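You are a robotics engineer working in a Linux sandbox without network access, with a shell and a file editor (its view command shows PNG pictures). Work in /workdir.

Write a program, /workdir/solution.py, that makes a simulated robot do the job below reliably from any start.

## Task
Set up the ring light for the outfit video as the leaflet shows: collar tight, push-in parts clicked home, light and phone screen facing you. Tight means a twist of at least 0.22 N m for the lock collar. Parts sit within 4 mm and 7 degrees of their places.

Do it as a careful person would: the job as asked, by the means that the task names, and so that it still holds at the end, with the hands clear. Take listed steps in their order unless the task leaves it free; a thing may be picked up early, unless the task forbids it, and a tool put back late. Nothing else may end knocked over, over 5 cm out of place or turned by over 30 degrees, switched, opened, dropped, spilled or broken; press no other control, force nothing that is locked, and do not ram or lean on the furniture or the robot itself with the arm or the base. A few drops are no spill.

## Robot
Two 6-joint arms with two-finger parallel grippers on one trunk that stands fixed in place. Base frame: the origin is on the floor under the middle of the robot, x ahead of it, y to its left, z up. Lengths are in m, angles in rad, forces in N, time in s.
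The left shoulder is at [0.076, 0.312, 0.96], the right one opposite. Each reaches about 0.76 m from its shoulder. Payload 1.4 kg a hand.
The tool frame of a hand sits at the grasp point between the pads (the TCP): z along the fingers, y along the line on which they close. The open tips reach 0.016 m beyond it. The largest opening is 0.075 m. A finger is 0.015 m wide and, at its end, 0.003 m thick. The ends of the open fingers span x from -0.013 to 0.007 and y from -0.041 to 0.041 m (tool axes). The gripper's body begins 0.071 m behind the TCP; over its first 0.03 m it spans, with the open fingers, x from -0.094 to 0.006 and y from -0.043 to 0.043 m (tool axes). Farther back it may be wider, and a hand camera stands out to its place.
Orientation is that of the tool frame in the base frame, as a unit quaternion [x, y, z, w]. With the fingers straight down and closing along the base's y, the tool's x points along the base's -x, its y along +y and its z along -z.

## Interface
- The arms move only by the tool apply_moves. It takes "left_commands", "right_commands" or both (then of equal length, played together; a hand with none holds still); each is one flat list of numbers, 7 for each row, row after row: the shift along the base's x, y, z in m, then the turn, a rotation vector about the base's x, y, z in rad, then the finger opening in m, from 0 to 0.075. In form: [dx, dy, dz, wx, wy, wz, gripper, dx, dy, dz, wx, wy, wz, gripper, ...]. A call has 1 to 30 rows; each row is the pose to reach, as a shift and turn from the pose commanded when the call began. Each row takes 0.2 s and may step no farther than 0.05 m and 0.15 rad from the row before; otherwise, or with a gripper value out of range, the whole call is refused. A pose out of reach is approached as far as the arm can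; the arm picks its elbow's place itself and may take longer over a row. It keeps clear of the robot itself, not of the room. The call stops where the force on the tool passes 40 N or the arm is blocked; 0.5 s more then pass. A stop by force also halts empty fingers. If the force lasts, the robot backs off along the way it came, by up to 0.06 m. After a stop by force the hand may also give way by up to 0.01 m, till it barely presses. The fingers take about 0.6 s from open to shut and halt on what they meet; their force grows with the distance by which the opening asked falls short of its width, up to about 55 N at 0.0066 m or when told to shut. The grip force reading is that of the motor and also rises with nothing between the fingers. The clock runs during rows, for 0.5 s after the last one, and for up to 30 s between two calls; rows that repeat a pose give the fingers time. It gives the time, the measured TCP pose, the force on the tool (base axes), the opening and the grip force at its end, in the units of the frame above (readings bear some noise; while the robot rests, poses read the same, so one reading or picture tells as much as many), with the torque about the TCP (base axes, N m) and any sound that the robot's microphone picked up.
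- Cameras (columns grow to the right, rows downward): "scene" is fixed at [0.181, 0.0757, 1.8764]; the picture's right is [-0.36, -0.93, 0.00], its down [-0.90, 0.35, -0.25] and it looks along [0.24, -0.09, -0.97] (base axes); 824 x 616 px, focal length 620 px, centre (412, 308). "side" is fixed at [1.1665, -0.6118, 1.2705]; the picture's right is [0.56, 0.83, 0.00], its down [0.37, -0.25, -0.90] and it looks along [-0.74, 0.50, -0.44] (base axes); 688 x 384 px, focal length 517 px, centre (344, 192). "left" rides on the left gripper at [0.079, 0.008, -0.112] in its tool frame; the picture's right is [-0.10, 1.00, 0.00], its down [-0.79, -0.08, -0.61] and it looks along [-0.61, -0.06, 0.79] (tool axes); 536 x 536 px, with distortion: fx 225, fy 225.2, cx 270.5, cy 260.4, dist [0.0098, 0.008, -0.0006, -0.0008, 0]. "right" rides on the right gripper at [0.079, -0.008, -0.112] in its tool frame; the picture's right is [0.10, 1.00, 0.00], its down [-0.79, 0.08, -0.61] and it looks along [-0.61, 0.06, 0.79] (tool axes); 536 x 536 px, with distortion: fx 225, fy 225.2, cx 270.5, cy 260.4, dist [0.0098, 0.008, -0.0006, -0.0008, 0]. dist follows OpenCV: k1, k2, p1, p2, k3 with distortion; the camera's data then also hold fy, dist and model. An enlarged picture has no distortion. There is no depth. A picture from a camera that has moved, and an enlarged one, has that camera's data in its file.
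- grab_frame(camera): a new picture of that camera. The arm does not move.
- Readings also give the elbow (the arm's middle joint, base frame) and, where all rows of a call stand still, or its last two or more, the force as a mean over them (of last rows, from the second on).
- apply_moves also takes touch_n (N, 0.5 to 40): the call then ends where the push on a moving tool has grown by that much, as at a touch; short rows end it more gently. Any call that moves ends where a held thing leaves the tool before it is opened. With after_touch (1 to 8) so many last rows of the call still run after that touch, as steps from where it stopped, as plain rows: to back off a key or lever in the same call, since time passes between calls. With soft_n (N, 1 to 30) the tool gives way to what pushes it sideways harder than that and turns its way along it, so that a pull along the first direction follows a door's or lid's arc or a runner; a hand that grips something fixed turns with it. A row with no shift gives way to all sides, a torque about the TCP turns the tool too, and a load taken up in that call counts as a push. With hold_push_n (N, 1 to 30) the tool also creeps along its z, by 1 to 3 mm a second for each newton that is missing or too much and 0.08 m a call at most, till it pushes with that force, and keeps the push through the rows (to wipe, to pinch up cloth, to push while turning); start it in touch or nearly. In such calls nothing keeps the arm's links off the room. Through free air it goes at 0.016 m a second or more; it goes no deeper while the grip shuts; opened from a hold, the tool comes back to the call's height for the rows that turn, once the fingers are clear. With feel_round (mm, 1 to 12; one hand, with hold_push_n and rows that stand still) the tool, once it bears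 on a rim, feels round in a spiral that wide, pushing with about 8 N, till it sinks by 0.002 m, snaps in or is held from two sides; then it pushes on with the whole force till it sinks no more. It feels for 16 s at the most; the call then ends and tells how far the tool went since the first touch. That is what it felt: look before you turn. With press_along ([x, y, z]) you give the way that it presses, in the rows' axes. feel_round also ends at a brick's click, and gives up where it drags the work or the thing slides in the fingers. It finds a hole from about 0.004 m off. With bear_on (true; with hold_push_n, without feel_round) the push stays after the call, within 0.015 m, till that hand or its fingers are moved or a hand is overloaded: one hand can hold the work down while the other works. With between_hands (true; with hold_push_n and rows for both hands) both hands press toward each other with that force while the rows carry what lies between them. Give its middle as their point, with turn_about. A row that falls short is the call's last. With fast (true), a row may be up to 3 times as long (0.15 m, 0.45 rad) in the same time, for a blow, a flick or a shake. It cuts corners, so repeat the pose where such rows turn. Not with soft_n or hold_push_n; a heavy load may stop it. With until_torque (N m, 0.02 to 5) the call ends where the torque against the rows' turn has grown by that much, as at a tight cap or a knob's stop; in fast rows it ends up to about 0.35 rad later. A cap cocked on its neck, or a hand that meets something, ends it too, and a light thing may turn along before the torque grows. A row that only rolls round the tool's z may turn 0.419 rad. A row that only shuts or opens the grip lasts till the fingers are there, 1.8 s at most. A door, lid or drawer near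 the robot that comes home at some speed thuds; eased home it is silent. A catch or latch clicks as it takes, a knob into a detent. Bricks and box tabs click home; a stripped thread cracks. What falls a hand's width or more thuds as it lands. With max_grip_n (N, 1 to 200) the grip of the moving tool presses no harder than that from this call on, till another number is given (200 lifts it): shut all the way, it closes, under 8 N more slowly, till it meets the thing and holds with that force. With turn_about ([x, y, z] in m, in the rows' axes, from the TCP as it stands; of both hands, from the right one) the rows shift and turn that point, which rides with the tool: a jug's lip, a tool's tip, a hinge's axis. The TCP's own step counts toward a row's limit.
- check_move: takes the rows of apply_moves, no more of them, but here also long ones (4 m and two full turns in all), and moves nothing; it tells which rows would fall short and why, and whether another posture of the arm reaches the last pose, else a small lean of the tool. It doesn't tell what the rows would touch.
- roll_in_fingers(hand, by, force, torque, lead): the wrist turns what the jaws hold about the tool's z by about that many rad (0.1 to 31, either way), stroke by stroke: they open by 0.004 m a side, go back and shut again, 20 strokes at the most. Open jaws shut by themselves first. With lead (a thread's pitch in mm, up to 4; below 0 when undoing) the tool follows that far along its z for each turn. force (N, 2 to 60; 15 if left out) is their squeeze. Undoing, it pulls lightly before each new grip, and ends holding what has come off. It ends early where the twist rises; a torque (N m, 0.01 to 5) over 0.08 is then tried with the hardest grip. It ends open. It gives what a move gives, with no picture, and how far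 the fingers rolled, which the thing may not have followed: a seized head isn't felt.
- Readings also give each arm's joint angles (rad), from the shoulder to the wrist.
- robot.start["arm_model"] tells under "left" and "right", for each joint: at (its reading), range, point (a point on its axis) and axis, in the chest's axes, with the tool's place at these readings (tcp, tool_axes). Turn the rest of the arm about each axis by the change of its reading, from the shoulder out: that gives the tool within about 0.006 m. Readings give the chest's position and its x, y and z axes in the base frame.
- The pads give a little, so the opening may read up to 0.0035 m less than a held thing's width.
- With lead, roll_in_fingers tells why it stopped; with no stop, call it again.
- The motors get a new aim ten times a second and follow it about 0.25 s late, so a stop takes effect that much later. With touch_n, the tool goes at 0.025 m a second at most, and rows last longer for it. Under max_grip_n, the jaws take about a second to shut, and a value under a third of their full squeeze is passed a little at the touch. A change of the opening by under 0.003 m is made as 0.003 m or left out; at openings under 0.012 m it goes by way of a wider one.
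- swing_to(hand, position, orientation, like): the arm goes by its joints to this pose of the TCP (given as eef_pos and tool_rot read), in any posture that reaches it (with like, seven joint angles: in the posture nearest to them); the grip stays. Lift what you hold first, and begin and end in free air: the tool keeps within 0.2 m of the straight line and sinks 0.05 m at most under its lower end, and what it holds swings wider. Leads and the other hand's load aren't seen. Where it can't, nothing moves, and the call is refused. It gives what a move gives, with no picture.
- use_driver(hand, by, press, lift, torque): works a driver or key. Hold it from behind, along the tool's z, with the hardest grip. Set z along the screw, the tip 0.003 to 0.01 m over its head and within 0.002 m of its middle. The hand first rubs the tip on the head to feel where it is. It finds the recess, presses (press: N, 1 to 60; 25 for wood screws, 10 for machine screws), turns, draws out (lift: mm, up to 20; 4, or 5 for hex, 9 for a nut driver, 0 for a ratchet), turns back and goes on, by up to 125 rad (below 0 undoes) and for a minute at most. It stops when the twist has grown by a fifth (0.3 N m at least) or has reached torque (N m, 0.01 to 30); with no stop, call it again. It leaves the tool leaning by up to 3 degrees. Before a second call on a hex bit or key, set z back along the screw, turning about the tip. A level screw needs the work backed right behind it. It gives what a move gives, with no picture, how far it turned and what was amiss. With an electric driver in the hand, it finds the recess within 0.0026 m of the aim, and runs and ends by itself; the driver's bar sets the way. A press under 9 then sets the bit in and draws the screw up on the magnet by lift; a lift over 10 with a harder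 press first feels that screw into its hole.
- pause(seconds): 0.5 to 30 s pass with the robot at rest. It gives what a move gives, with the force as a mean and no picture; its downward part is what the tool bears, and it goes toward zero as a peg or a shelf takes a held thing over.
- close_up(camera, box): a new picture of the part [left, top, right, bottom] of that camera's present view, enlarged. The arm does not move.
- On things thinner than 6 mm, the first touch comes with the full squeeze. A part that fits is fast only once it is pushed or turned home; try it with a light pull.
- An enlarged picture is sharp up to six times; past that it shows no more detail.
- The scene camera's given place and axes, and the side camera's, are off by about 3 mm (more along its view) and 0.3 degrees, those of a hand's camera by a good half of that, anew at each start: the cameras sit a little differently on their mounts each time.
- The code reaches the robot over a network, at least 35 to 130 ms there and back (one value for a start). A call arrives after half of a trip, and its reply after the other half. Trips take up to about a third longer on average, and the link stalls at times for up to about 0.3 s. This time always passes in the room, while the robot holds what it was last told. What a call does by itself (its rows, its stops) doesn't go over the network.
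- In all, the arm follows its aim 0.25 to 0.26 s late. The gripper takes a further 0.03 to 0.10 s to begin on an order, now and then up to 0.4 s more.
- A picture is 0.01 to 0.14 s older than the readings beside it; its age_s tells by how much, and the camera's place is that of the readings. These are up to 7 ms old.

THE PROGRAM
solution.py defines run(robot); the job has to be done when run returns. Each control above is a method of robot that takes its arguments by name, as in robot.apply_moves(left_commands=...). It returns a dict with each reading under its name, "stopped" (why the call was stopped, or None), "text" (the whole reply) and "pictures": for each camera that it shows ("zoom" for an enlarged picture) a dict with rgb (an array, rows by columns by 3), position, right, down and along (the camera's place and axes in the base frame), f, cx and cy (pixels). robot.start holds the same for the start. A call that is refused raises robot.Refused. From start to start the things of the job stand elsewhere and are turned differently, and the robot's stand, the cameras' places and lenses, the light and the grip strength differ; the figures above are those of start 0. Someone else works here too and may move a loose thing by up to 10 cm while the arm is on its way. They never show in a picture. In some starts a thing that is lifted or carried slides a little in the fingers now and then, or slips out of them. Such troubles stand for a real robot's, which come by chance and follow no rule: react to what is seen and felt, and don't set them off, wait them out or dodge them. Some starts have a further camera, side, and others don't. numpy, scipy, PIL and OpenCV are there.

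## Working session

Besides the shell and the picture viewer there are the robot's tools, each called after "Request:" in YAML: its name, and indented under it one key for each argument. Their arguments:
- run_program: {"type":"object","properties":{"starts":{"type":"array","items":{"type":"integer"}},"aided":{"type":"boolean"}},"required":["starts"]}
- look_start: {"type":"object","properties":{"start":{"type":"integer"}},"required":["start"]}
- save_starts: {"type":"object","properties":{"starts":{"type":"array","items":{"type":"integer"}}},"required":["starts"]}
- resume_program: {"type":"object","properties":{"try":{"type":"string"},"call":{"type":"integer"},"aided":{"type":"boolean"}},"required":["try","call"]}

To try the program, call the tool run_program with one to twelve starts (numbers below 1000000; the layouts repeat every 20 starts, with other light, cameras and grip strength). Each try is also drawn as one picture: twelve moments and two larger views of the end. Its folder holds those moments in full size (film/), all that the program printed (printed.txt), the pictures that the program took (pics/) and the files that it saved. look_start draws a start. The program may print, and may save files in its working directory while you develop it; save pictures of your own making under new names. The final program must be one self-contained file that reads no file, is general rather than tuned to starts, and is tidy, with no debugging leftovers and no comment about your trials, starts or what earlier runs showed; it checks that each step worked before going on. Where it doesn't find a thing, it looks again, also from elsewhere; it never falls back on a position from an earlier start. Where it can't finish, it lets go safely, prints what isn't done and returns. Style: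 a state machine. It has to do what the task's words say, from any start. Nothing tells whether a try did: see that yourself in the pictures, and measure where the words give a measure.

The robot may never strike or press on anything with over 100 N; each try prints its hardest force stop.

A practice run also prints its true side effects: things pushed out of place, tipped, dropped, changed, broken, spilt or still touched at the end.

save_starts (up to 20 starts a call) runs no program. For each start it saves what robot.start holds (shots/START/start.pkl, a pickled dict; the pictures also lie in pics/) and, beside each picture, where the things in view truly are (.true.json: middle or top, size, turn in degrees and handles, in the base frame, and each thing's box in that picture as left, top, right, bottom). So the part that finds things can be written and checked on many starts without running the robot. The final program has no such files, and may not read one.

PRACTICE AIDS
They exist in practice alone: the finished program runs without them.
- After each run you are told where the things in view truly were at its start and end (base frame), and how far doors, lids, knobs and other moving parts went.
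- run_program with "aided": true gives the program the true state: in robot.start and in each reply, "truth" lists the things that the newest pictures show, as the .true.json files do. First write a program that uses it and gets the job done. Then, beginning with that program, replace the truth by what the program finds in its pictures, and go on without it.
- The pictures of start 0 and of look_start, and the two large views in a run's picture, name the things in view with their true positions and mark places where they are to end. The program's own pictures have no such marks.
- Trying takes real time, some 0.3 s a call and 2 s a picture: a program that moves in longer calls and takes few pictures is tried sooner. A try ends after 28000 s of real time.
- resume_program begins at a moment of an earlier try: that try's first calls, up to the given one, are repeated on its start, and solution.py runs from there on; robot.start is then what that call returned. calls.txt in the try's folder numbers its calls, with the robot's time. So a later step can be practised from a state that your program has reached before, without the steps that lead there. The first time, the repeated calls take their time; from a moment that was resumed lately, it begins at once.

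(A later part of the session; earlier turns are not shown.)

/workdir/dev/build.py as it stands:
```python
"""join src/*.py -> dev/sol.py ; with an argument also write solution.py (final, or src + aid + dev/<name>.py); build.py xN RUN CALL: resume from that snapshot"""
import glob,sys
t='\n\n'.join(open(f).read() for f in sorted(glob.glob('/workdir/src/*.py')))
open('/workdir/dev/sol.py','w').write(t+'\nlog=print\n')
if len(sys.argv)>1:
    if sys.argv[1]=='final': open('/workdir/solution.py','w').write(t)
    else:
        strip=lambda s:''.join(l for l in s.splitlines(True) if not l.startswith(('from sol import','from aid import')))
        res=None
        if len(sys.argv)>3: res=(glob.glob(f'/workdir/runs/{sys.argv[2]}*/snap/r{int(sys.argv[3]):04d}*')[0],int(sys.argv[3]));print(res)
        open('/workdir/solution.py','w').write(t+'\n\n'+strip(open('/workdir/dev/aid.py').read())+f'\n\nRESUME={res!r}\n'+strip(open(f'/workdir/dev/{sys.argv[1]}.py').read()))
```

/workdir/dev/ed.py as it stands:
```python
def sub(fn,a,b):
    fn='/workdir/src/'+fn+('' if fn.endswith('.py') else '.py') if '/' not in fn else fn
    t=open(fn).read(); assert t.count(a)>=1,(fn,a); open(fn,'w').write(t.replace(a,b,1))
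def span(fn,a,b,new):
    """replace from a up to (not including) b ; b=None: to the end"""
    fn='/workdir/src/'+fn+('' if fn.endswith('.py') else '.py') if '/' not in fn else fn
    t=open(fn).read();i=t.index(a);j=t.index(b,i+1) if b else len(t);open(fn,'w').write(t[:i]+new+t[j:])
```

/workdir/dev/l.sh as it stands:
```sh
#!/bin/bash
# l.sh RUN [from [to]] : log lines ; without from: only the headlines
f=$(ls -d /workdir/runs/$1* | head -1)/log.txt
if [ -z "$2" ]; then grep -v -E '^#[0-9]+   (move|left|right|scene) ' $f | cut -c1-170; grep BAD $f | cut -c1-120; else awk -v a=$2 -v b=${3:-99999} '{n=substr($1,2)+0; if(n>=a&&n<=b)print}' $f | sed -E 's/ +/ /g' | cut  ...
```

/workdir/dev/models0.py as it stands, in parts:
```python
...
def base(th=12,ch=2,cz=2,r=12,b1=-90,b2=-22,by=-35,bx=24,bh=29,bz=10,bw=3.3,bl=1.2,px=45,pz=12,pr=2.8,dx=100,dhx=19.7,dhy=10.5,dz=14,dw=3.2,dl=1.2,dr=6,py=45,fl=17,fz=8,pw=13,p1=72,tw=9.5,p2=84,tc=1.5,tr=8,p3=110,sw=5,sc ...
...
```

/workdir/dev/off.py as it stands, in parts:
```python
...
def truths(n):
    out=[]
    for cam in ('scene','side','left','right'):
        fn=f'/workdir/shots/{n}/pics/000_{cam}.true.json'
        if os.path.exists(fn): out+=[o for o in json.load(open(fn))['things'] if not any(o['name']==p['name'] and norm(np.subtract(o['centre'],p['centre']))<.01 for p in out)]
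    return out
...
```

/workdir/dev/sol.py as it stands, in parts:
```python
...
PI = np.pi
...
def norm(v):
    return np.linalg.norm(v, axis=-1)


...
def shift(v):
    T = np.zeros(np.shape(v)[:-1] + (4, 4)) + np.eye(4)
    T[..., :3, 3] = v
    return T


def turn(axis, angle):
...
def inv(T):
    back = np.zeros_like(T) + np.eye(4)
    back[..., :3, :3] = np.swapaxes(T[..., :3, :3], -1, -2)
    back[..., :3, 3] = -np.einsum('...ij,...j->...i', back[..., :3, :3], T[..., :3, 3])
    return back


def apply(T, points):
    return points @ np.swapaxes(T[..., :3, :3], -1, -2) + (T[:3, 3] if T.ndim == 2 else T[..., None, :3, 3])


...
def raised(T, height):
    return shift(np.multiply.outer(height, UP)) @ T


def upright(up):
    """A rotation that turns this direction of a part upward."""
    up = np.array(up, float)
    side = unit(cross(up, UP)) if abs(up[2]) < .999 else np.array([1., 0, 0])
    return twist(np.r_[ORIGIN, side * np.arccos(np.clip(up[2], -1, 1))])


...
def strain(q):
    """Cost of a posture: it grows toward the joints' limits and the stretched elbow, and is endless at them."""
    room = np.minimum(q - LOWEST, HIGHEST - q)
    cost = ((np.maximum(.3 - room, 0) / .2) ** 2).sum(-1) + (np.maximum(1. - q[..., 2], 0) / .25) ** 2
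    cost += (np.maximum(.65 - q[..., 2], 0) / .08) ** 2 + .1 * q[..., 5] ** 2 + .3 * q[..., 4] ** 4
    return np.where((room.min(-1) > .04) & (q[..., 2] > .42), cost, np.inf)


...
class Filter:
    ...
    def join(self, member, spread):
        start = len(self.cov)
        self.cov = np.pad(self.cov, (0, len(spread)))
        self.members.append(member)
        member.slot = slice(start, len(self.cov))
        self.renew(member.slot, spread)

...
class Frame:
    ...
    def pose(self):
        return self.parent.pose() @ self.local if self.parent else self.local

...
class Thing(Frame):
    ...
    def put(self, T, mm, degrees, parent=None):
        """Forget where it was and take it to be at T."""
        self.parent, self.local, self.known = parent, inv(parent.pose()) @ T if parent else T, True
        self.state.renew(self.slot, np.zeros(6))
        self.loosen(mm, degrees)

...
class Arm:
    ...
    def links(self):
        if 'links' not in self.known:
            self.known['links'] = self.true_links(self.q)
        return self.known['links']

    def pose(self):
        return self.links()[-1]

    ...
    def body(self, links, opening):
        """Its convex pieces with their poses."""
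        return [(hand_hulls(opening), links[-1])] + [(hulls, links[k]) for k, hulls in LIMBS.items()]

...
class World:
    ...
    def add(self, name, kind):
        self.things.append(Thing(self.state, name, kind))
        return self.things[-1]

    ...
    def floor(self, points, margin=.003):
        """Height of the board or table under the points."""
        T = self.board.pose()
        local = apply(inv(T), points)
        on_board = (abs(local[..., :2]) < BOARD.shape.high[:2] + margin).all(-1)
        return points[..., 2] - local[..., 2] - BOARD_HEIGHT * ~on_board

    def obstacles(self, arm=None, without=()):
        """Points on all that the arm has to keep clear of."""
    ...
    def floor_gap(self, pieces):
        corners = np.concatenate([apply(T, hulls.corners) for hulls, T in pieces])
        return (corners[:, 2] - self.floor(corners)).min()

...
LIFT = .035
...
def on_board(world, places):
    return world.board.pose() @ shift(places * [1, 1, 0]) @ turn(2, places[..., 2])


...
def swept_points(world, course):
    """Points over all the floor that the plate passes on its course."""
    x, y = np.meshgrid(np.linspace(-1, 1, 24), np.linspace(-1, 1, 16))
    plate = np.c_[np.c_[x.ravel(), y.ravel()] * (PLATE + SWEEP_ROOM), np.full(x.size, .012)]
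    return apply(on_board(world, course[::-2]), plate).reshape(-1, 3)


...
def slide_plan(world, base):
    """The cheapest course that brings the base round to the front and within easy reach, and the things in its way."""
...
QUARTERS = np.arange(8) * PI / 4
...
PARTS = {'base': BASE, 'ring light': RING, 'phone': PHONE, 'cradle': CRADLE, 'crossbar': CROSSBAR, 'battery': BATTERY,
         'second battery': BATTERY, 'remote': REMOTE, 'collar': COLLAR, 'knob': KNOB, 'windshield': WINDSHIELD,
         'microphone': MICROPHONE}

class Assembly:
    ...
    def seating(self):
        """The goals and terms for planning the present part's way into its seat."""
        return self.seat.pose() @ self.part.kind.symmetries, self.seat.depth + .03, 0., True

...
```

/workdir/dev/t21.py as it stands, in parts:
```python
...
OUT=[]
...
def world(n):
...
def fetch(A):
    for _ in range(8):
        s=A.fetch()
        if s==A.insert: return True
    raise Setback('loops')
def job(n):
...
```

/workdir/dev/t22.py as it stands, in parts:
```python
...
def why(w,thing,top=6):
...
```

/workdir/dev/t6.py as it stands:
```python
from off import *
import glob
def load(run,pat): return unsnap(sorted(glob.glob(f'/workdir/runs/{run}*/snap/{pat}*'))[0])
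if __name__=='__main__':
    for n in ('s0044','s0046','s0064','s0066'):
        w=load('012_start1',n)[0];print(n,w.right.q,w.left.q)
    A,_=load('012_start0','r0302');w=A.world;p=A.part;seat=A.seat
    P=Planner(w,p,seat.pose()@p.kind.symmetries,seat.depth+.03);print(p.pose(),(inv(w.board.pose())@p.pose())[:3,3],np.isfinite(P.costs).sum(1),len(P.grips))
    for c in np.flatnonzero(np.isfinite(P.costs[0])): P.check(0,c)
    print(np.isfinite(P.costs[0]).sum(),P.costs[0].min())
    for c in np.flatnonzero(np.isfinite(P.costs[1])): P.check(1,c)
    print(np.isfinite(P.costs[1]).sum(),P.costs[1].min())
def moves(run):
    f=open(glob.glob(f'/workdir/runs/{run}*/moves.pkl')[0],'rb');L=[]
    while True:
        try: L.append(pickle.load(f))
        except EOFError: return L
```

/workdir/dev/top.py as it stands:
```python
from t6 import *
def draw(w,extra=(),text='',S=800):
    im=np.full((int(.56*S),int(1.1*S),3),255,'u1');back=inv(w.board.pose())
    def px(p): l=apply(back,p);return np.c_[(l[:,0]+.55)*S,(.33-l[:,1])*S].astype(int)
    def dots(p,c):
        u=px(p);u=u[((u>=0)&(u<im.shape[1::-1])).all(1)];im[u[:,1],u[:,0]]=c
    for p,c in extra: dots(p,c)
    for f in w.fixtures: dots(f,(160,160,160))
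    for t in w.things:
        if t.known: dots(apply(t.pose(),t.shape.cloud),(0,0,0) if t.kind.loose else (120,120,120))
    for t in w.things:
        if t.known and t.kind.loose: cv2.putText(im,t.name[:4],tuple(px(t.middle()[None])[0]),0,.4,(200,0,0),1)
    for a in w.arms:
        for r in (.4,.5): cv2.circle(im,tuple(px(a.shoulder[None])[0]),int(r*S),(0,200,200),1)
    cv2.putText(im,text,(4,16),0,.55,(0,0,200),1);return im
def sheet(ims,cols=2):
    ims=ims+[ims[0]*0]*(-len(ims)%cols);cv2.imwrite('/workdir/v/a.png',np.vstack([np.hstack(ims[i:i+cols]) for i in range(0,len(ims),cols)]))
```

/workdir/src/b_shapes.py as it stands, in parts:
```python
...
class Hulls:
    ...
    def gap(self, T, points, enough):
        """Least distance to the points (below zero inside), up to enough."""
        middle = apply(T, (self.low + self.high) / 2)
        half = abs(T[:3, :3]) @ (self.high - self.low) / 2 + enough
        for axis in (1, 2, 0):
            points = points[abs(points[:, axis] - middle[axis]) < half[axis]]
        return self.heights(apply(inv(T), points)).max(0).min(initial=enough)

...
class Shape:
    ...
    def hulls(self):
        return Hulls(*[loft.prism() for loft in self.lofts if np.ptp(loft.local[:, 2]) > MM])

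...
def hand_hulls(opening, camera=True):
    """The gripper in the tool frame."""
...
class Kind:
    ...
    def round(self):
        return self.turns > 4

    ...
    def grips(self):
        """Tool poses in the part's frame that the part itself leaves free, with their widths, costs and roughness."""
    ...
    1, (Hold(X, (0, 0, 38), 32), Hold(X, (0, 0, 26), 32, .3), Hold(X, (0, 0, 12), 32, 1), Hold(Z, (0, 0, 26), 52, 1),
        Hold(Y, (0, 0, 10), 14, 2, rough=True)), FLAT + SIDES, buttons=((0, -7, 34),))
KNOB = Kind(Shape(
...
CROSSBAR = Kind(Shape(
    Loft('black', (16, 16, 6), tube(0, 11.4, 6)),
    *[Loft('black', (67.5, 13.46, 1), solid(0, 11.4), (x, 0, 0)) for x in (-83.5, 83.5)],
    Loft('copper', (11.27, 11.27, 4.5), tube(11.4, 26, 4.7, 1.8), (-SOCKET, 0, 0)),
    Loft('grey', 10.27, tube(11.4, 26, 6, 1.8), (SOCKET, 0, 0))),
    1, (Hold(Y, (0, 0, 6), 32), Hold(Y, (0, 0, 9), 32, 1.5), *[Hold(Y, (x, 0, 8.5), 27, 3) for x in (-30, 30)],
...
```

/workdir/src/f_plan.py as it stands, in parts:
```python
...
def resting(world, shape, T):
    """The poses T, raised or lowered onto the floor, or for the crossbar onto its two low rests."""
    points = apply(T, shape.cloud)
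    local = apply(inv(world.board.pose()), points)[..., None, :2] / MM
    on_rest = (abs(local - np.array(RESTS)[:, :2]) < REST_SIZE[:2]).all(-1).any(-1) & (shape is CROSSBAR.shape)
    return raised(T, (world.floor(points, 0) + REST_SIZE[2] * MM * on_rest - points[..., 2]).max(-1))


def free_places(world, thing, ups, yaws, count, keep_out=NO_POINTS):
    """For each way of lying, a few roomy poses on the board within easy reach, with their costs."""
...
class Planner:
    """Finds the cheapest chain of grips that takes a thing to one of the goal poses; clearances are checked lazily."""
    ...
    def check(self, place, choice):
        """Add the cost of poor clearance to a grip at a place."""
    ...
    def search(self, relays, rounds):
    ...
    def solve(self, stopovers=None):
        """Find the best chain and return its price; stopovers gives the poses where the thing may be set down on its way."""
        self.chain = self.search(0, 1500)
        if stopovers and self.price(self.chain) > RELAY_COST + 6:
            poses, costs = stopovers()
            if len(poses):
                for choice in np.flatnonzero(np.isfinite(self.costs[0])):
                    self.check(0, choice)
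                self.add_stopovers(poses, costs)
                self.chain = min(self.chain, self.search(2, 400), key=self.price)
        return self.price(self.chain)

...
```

```bash
cd /workdir/dev; cat > /tmp/t.py <<'EOF'
from t22 import *
A,w=world(27);t=A.parts['remote'];why(w,t,6)
P=Planner(w,t,[t.pose()],makeshift=True);print(np.sort(P.costs[0])[:8])
k=np.argsort(P.costs[0])[:8]
for c in k:
    P.check(0,c);tool=t.pose()@P.grips[c%len(P.grips)];print(P.costs[0,c],np.degrees(np.arccos(-tool[2,2])),strain(w.right.solve(tool)),strain(w.right.solve(raised(tool,LIFT))))
arm=w.right
for tilt in range(44,62,2):
    tool=shift([.729,-.155,.738])@turn(2,.2)@turn(1,PI-np.radians(tilt))@shift([.001,0,-.0105]);print(tilt,arm.solve(tool),strain(arm.solve(tool)),strain(arm.solve(raised(tool,LIFT))),w.floor_gap([(hand_hulls(.014),tool)])*1e3)
EOF
./py /tmp/t.py
```

```text
== remote mid [ 742. -155.  747.] board [157. 193.  18.] axes [[-0.59, 0.0, 0.81], [-0.0, -1.0, 0.0], [0.81, 0.0, 0.59]] low 720.0
left reach 0 with approach 0
right reach 40 with approach 38
   right 1901 w20 c9.2 st0.0/0.0 tilt56 {'floor': -1.5, 'board': 7.0}
   right 1885 w14 c5.8 st0.1/0.1 tilt56 {'floor': -1.5}
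   right 1912 w26 c12.5 st0.4/0.3 tilt56 {'floor': -1.4, 'board': 3.5}
   right 1893 w20 c9.2 st1.5/1.3 tilt56 {'floor': -1.5, 'board': 7.1}
   right 1897 w20 c8.0 st0.0/0.0 tilt56 {'floor': -5.5, 'board': 3.7}
   right 1881 w14 c2.6 st0.1/0.1 tilt56 {'floor': -5.5, 'board': 7.7}
[2.08 2.09 3.68 3.68 4.67 4.75 5.18 5.26]
inf 60.999999999999986 0.0025489771225310825 0.0025489771225310825
inf 55.99999999999999 0.11348386980412796 0.0605007957576438
inf 60.999999999999986 0.0025489771225309966 0.0025489771225309966
25.561863 55.99999999999999 0.10271310644545252 0.0589856870046928
inf 55.99999999999999 0.030542319970851536 0.0071020897423431815
inf 61.0 0.00015632104119390618 0.00015632104119390618
inf 60.999999999999986 0.36236079377979535 0.2189381651960317
27.134876 55.99999999999999 0.025173101821793723 0.006556913108374437
44 [ 0.21  2.08 -0.76  1.05  0.01  0.01] inf inf 8.871946607659332
46 [0.21 1.51 0.42 0.4  0.01 0.01] inf inf 8.847310307614432
48 [0.21 1.43 0.61 0.26 0.01 0.01] 2.7009754139869893 2.538208006687941 8.833886939605629
50 [0.21 1.38 0.73 0.15 0.01 0.01] 1.1793316672958891 1.0823606232987146 8.831692857939387
52 [0.21 1.35 0.82 0.05 0.01 0.01] 0.5155722176928942 0.43151805998339315 6.629144184467584
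54 [ 0.21  1.33  0.9  -0.03  0.01  0.01] 0.17147009081126785 0.11459086152951609 0.7856679859628013
56 [ 0.21  1.31  0.96 -0.12  0.01  0.01] 0.02399955873574798 0.004268046013256773 -5.0477393882311095
58 [ 0.21  1.3   1.02 -0.19  0.01  0.01] 8.972410721121203e-06 8.972410721121203e-06 -10.86397082979651
60 [ 0.21  1.29  1.07 -0.27  0.01  0.01] 8.181112654968574e-06 8.181112654968574e-06 -16.65594015664318
```

```bash
cd /workdir/dev; sed -i 's/Hold(Y, (0, 0, 10), 14, 2, rough=True)/Hold(Y, (0, 0, 6.5), 14, 2, rough=True)/' ../src/b_shapes.py; python build.py; ./py t21.py 27
cat > t23.py <<'EOF'
"""random placements: which picks have no plan?"""
from t21 import *
rng=np.random.default_rng(int(sys.argv[1]));t0=time.time()
while time.time()-t0<float(sys.argv[2]):
    n=rng.integers(20,40);A,w=world(n);name=rng.choice(['battery','remote','knob','collar','windshield','microphone']);t=A.parts[name]
    A.base.put(on_board(w,np.array([.04,-.08,0])),1,1)
    for part,seat in A.seats.items():
        if part is t: break
        part.put(seat.pose(),1,1,seat.host);A.done.add(part)
    while True:
        p=apply(w.board.pose(),np.array([rng.uniform(.13,.54),rng.uniform(-.19,.26),0]));r=norm((p-w.right.shoulder)[:2])
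        up=t.kind.rests[0] if rng.random()<.6 else t.kind.rests[rng.integers(len(t.kind.rests))]
        if name=='windshield': up=(1,0,0)
        T=resting(w,t.shape,shift(p)@turn(2,rng.uniform(0,6.3))@upright(up)@shift(-t.shape.middle));fl=w.floor(apply(T,t.shape.cloud),0)
        edge=abs(apply(inv(w.board.pose()),p)[:2])-[.44,.165]
        if r<.705 and np.ptp(fl)<.002 and t.shape.hulls.gap(T,w.obstacles(without=[t]),.02)>.004 and (r>.57 or edge.max()>0): break
    t.put(T,1,1);OUT[:]=[]
    try: fetch(A);res='ok'
    except Setback as e: res=f'FAIL {e}'
    print(n,name,'r%.0f'%(r*1e3),(apply(inv(w.board.pose()),p)[:2]*1e3).round(),up,res,' '.join(OUT),flush=True)
EOF
(./py t23.py 1 240 > /tmp/a.txt 2>&1 &) ; ./py t23.py 2 240 > /tmp/b.txt 2>&1; sleep 10; cat /tmp/a.txt /tmp/b.txt | wc -l; cat /tmp/a.txt /tmp/b.txt | grep -E 'FAIL|Error' | cut -c1-200; echo; cat /tmp/a.txt /tmp/b.txt | grep -v FAIL | grep -cE 'none|~'
```

```text
27 batt 0/2:r0>0 v knob 1/3:r0>0 v SLIDE l35 remo none remo none remo none remo none [no grip reaches the remote] wind none wind 5/18:r41>41~16,r50>40 wind 0/1:r28>41 v wind 1/2:r50>40 phon 4/8:l40>40 cpu19
195
20 collar r685 [453. 222.] (0, 0, -1) FAIL no grip reaches the collar coll none coll none coll none coll none
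36 remote r673 [463. 251.] (0, 0, 1) FAIL no grip reaches the remote remo none remo none remo none
39 knob r699 [513. 216.] (1, 0, 0) FAIL no grip reaches the knob knob none knob none knob none
27 remote r686 [345. 195.] (0, 0, 1) FAIL no grip reaches the remote remo none remo none remo none remo none remo none
22 knob r589 [158. 141.] (0, 0, -1) FAIL no grip reaches the knob knob none knob none knob none knob none knob none
20 windshield r694 [438. 234.] (1, 0, 0) FAIL no grip reaches the windshield wind none wind none wind none
32 knob r607 [137. 140.] (0, 0, -1) FAIL no grip reaches the knob knob none knob none knob none
28 collar r448 [478. -12.] (0, 0, -1) FAIL loops coll 10/62:r0>0,r50>40,r30>60 coll 3/50:r2>2,r50>40,r20>70 v coll 10/63:r0>0,r50>40,r20>70 coll 3/51:r2>2,r50>40,r30>60 v coll 10/63:r0>0,r50>40,r30>60
23 knob r635 [467. 137.] (0, 0, -1) FAIL no grip reaches the knob knob none knob none knob none
29 windshield r703 [534. 220.] (1, 0, 0) FAIL no grip reaches the windshield wind none wind none wind none
39 knob r592 [220. 134.] (0, 0, -1) FAIL no grip reaches the knob knob none knob none knob none knob none knob none

27
```

```bash
cd /workdir/dev; cat > /tmp/t.py <<'EOF'
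from t22 import *
import t21
old=t21.fetch
def f(A):
    if A.part.name=='remote':
        w=A.world;t=A.part;why(w,t,6)
        P=Planner(w,t,*A.seating(),makeshift=True);print(P.solve(lambda: free_places(w,t,t.kind.rests,QUARTERS,3)))
        ok=np.flatnonzero(np.isfinite(P.costs[0]));print(ok,P.costs[0,ok],np.isfinite(P.costs[2:,ok]).sum(0));sheet([draw(w)],1);sys.exit()
    return old(A)
t21.fetch=f;job(27)
EOF
./py /tmp/t.py
```

```text
== remote mid [ 742. -155.  747.] board [157. 193.  18.] axes [[-0.59, 0.0, 0.81], [-0.0, -1.0, 0.0], [0.81, 0.0, 0.59]] low 720.0
left reach 0 with approach 0
right reach 90 with approach 86
   right 1946 w14 c5.8 st0.9/0.8 tilt51 {'base': 7.8}
   right 1935 w14 c2.6 st0.9/0.8 tilt51 {'floor': 6.4, 'board': 5.0, 'base': 7.8}
   right 1982 w19 c9.2 st0.6/0.5 tilt51 {'board': 4.5}
   right 1983 w19 c9.2 st7.5/7.7 tilt46 {'board': 4.7}
   right 1972 w19 c8.0 st0.6/0.5 tilt51 {'floor': 6.4, 'board': 1.7}
   right 2007 w24 c12.5 st1.9/1.7 tilt51 {'board': 1.3}
inf
[3943 3954 3980 3981 3990 3991 4006 4015] [ 4.18  5.01 10.66 19.13  7.19 16.07 27.96 16.92] [10 10 10 10 10 10  9  9]
```

```bash
cd /workdir/dev; cat > /tmp/e.py <<'EOF'
from ed import *
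sub('f_plan',"self.search(2, 400), key=self.price)","self.search(2, 400), key=self.price) or self.search(4, 600)")
EOF
./py /tmp/e.py; python build.py; ./py t21.py 27; ./l.sh 037_start27 76 100 | cut -c1-230
```

```text
27 batt 0/2:r0>0 v knob 1/3:r0>0 v SLIDE l35 remo 4/76:r51>15,r55>35,r50>40,r0>0 v remo 2/63:r55>35,r50>40,r5>5 v remo 24/31:r55>35,r0>0 remo 6/15:r55>35,r5>5 v remo 0/0:r5>5 wind none wind 5/18:r41>41~16,r50>40 wind 0/1:r28>41 v wind 1/2:r50>40 phon 4/8:l40>40 cpu27
#76 left base ok q0.69 s0 n567 moved [ 0.5 -0. -0.2] 0.2deg err [ 3.4 -1.2 2.1] cpu0.2
#77 move left 5 line grip at [485. 42. 793.] short [ 0.4 -2.1 2.8] 0.8deg F [-3. 2. 1.] w47.0
#78 left base ok q0.69 s0 n542 moved [ 0.2 0.7 -0.3] 0.1deg err [ 3.5 -1. 2. ] cpu0.1
#79 move left 5 line grip at [502. 47. 784.] short [-0.7 1.6 -2.7] 0.6deg F [-3. 2. 0.] w47.0
#79 settle [-0.51 1.68 -2.5 5.5 7.17 2.43] [1 0 0 1 1 0] [ 6.63 0. 0. 8.46 16.31 0. ]
#80 move left 2 settle grip at [501. 50. 783.] short [-0.4 -0.3 -0.8] 0.5deg F [-3. 3. 2.] w47.0
#80 settle [-0.26 -0.44 -1.42 6.37 -1.88 -0.06] [0 0 0 0 1 1] [ 0. 0. -0. 0. 5.86 4.67]
#81 move left 2 settle grip at [501. 49. 783.] short [-0.3 0.4 -0.5] 0.2deg F [-0. -0. 0.] w47.0
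#81 settle [-0.11 0.57 -1.47 7.62 -6.23 8.08] [0 0 0 1 0 1] [ 0. -0. -0. 5.38 0. -7.27]
#83 move left 8 slide place_base at [493. -26. 789.] short [-5.8 -5.1 -9.5] 2.0deg F [ 0. 10. -6.] w30.0 push [-1. -7. 6.]
#84 left base ok q0.70 s2 n490 moved [ 4.4 0.6 -5.4] 2.7deg err [ 2.4 -6.1 4.6] cpu0.2
#84 SLIDE miss [ 5.99 -12.72 -61.21] tilt [-0. 0.01 1. ] z 0.7331165764719276
#85 move left 8 slide place_base at [507. -40. 792.] short [ -6.4 -8.1 -12.1] 3.6deg F [ 3. -2. -5.] w34.0 push [0. 0. 6.]
#86 left base BAD q0.22 s3 n427 moved [-0.3 -4. -6.4] 9.5deg err [-6.2 -7.2 3.3] cpu0.5
#87 left base BAD q0.36 s1 n501 moved [-0.3 0.1 0.7] 6.2deg err [ 4.8 -6.9 3.8] cpu0.4
#88 SAYS ['heard: thud']
#88 move right 20 travel watcher at [ 425. -204. 883.] short [2.7 1. 1.3] 1.1deg F [ 1. -1. 2.] w42.5
#89 right base ok q0.71 s4 n558 moved [-2.8 8. -4. ] 9.1deg err [ 4.4 -0.8 1.7] cpu0.3
#90 move right 20 travel park at [ 240. -465. 1120.] short [-1.3 -2.4 0.2] 1.3deg F [ 0. 0. -3.] w42.5
#90 SLIDE miss [ 2.52 0.5 -131.88] tilt [-0. 0.01 1. ] z 0.7295755192794167
#91 SAYS ['stopped in row 8 (left hand): the force on the tool passed its limit at 40 N (the readings are from after the stop); the commanded pose is now the measured one']
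#92 move left 8 slide place_base at [534. -58. 791.] short [ -4.7 -11.1 -9.5] 4.1deg F [ 1. -1. -2.] w31.8 push [0. 0. 6.]
#93 move left 3 slide place_base at [547. -62. 800.] short [-13.5 10.1 -19.9] 4.6deg F [ 2. -1. 6.] w9.6
#96 move left 8 line let_go at [511. -33. 830.] short [ 1.6 -0.9 4.4] 0.7deg F [ 1. -1. -0.] w37.7
#97 left base ok q0.67 s15 n549 moved [-12.5 15.6 1.3] 13.5deg err [ 4.9 -2.6 0.6] cpu0.4
#98 move left 27 travel park at [ 147. 471. 1105.] short [-2.5 1.4 -6.3] 1.3deg F [1. 0. 0.] w37.7
#99 scene board ok q0.67 s1 n471 moved [ 1.3 -4.3 -0.8] 0.1deg cpu0.1
#100 scene board ok q0.56 s1 n609 moved [-0.2 -0.5 -0.5] 0.1deg cpu0.1
#100 STATE survey battery t 163.5 wall 243
```

```bash
cd /workdir/dev; cat m.py; ls ../runs/037_start27/film | head -20; ls ../runs/037_start27/fit | sed -n 55,75p; cat > /tmp/t.py <<'EOF'
from top import *
import aid,sol
aid.log=sol.log=lambda *a:None
print(sorted(os.listdir('/workdir/runs/037_start27/snap'))[:12])
A,_=load('037_start27','r007');w=A.world;course,block=slide_plan(w,A.base);print(course[[0,-1]],len(course),block)
ims=[draw(w,[(swept_points(w,course),(0,220,0))],'plan')]
for n in ('s0084','s0086','s0089','s0097'):
    w=load('037_start27',n)[0];a=w.left;ims.append(draw(w,[(apply(a.pose(),hand_hulls(.03).cloud),(0,0,255))],n))
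    bar=[t for t in w.things if t.kind is CROSSBAR][0];print(n,[h.gap(T,apply(bar.pose(),bar.shape.cloud),.2) for h,T in a.body(a.links(),.03)])
sheet(ims,2)
EOF
./py /tmp/t.py
```

```text
"""m.py RUN n1 n2_name ... : montage of fit overlays"""
import sys,glob,cv2,numpy as np
from mont import montage
run=glob.glob(f'/workdir/runs/{sys.argv[1]}*')[0];F=[]
for a in sys.argv[2:]:
    n,_,name=a.partition('_');F+=sorted(glob.glob(f'{run}/fit/{int(n):04d}_*{name}*'))
cols=2 if len(F)<=4 else 3 if len(F)<=9 else 4
montage([cv2.imread(f)[:,:,::-1] for f in F],'/workdir/v/a.jpg',cols,536 if cols<4 else 400)
00_0s.png
01_18s.png
02_45s.png
03_70s.png
04_88s.png
05_109s.png
06_143s.png
07_176s.png
08_208s.png
09_248s.png
10_291s.png
11_336s.png
0114_crossbar.jpg
0117_base.jpg
0119_base.jpg
0124_base.jpg
0125_base.jpg
0127_base.jpg
0130_base.jpg
0132_base.jpg
0137_base.jpg
0139_board.jpg
0140_board.jpg
0141_base.jpg
0142_ring_light.jpg
0143_phone.jpg
0144_cradle.jpg
0145_crossbar.jpg
0146_battery.jpg
0147_second_battery.jpg
0148_remote.jpg
0149_collar.jpg
0150_knob.jpg
['r0000_survey.pkl', 'r0033_place_base.pkl', 'r0054_place_base.pkl', 'r0073_place_base.pkl', 'r0100_survey.pkl', 'r0115_place_base.pkl', 'r0140_survey.pkl', 'r0153_place_base.pkl', 'r0154_fetch.pkl', 'r0162_insert.pkl', 'r0183_inspect.pkl', 'r0185_fetch.pkl']
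[[-0.   -0.03  2.  ]
 [ 0.12 -0.09  0.  ]] 34 []
s0084 [np.float32(0.1439474), np.float32(0.2), np.float32(0.2), np.float32(0.16403998)]
s0086 [np.float32(0.1214501), np.float32(0.2), np.float32(0.16479473), np.float32(0.17316987)]
s0089 [np.float32(0.122673914), np.float32(0.2), np.float32(0.16442895), np.float32(0.1742087)]
s0097 [np.float32(0.05360198), np.float32(0.2), np.float32(0.2), np.float32(0.17653269)]
```

View /workdir/v/a.png

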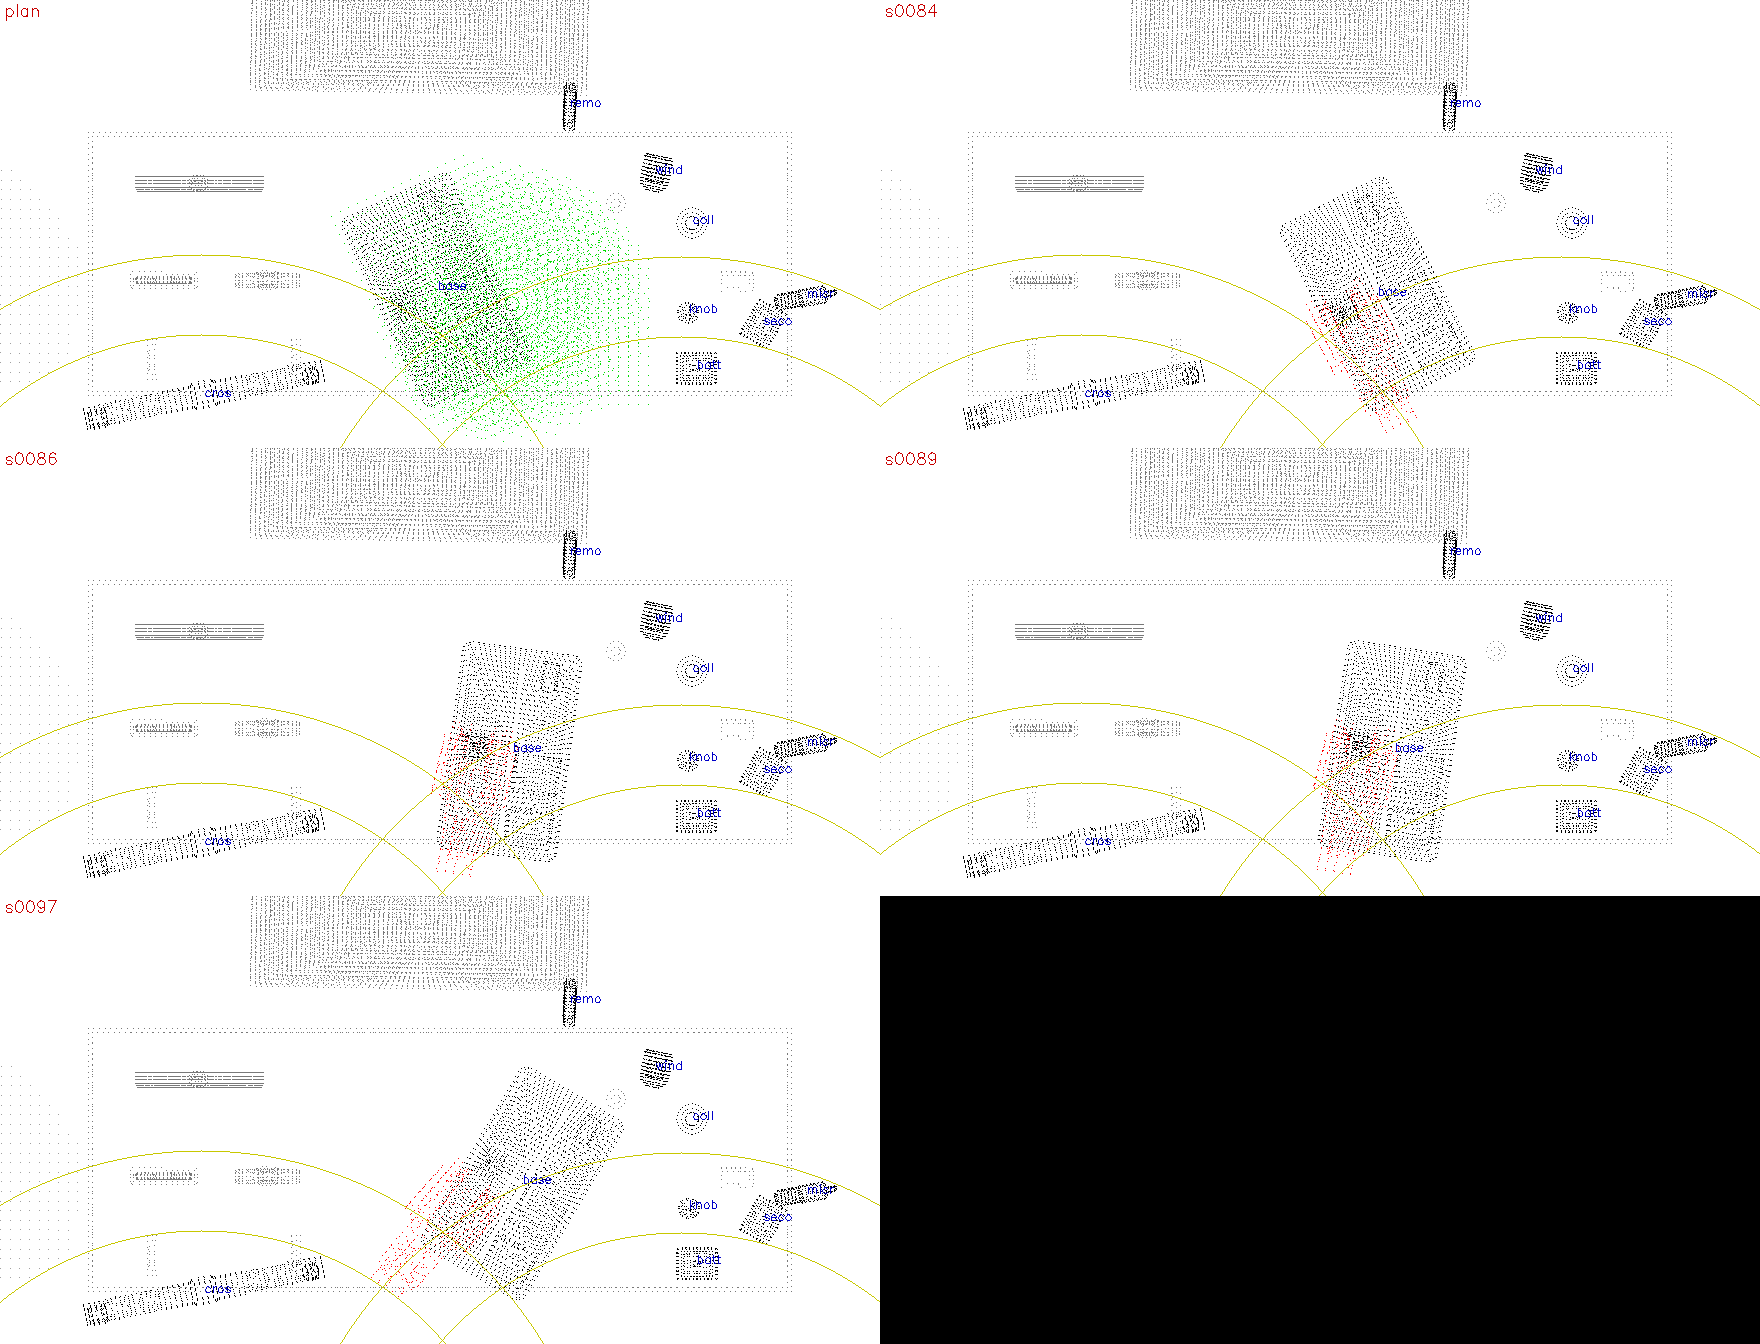

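```bash
cd /workdir/dev; grep -E 'crossbar|board' ../runs/037_start27/log.txt | head -20 | cut -c1-160; grep -E '^#(8[2-9]|9[0-3]) ' ../runs/037_start27/raw.txt | grep -oE '^#[0-9]+|clock: [0-9.]+' | tr '\n' ' '; cat > /tmp/t.py <<'EOF'
from top import *
print([ (o['centre'],o['yaw'],o['tilt']) for o in truths(7) if o['name']=='crossbar'])
ims=[cv2.imread(f) for f in sorted(glob.glob('/workdir/runs/037_start27/film/*'))[4:8]];print(ims[0].shape);sheet(ims,2)
EOF
./py /tmp/t.py
```

```text
#3   scene board ok  q0.60 s0 n677 moved [ 3.9 -0.9 -2.1] 0.3deg cpu0.3
#4   scene board ok  q0.52 s1 n670 moved [ 0.4  0.2 -2.7] 0.2deg cpu0.1
#5   scene board ok  q0.53 s2 n668 moved [-0.1 -0.6 -1.4] 0.2deg cpu0.1
#10     spot crossbar [388. 291. 738.] 0.61
#11   scene crossbar ok  q0.66 s0 n626 moved [ 0.2  0.  -1.6] 0.6deg err [ 3.4 -1.6  1.9] cpu0.5
#99   scene board ok  q0.67 s1 n471 moved [ 1.3 -4.3 -0.8] 0.1deg cpu0.1
#100   scene board ok  q0.56 s1 n609 moved [-0.2 -0.5 -0.5] 0.1deg cpu0.1
#105   scene crossbar BAD q0.10 s1 n654 moved [-1.6 -0.   0.1] 2.1deg err [197.  123.4 705.1] cpu0.3
#113     spot crossbar [745. 693. 738.] 0.25
#114   scene crossbar ok  q0.55 s0 n331 moved [-4.7  0.5 -2.3] 0.2deg err [557.2 520.1 692. ] cpu0.2
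#139   scene board ok  q0.67 s0 n560 moved [-0.8 -1.4 -0.4] 0.2deg cpu0.2
#140   scene board ok  q0.57 s1 n645 moved [-0.2 -0.3 -0.4] 0.0deg cpu0.1
#145   scene crossbar ok  q0.53 s0 n527 moved [ 1.6  0.1 -0.1] 0.3deg err [558.5 519.7 693.6] cpu0.2
#232   scene crossbar ok  q0.54 s0 n531 moved [ 3.3 -0.2  0.6] 0.3deg err [562.7 519.6 693.6] cpu0.2
#245   scene crossbar ok  q0.54 s0 n532 moved [ 0.5 -0.   0.1] 0.6deg err [563.1 519.5 693.6] cpu0.2
#258   scene crossbar ok  q0.50 s3 n499 moved [  1.5 -11.6  -0.5] 0.3deg err [564.2 507.7 693.6] cpu0.2
#265   scene crossbar ok  q0.50 s0 n497 moved [ 1.1 -0.   0.1] 0.0deg err [565.2 507.7 693.7] cpu0.2
#82 clock: 132.2 #83 clock: 134.6 #85 clock: 137.3 #88 clock: 143.2 #90 clock: 148.2 #91 clock: 150.4 #92 clock: 151.2 #93 clock: 152.4 [([0.38, 0.299, 0.744], -79.0, 16)]
(400, 640, 3)
```

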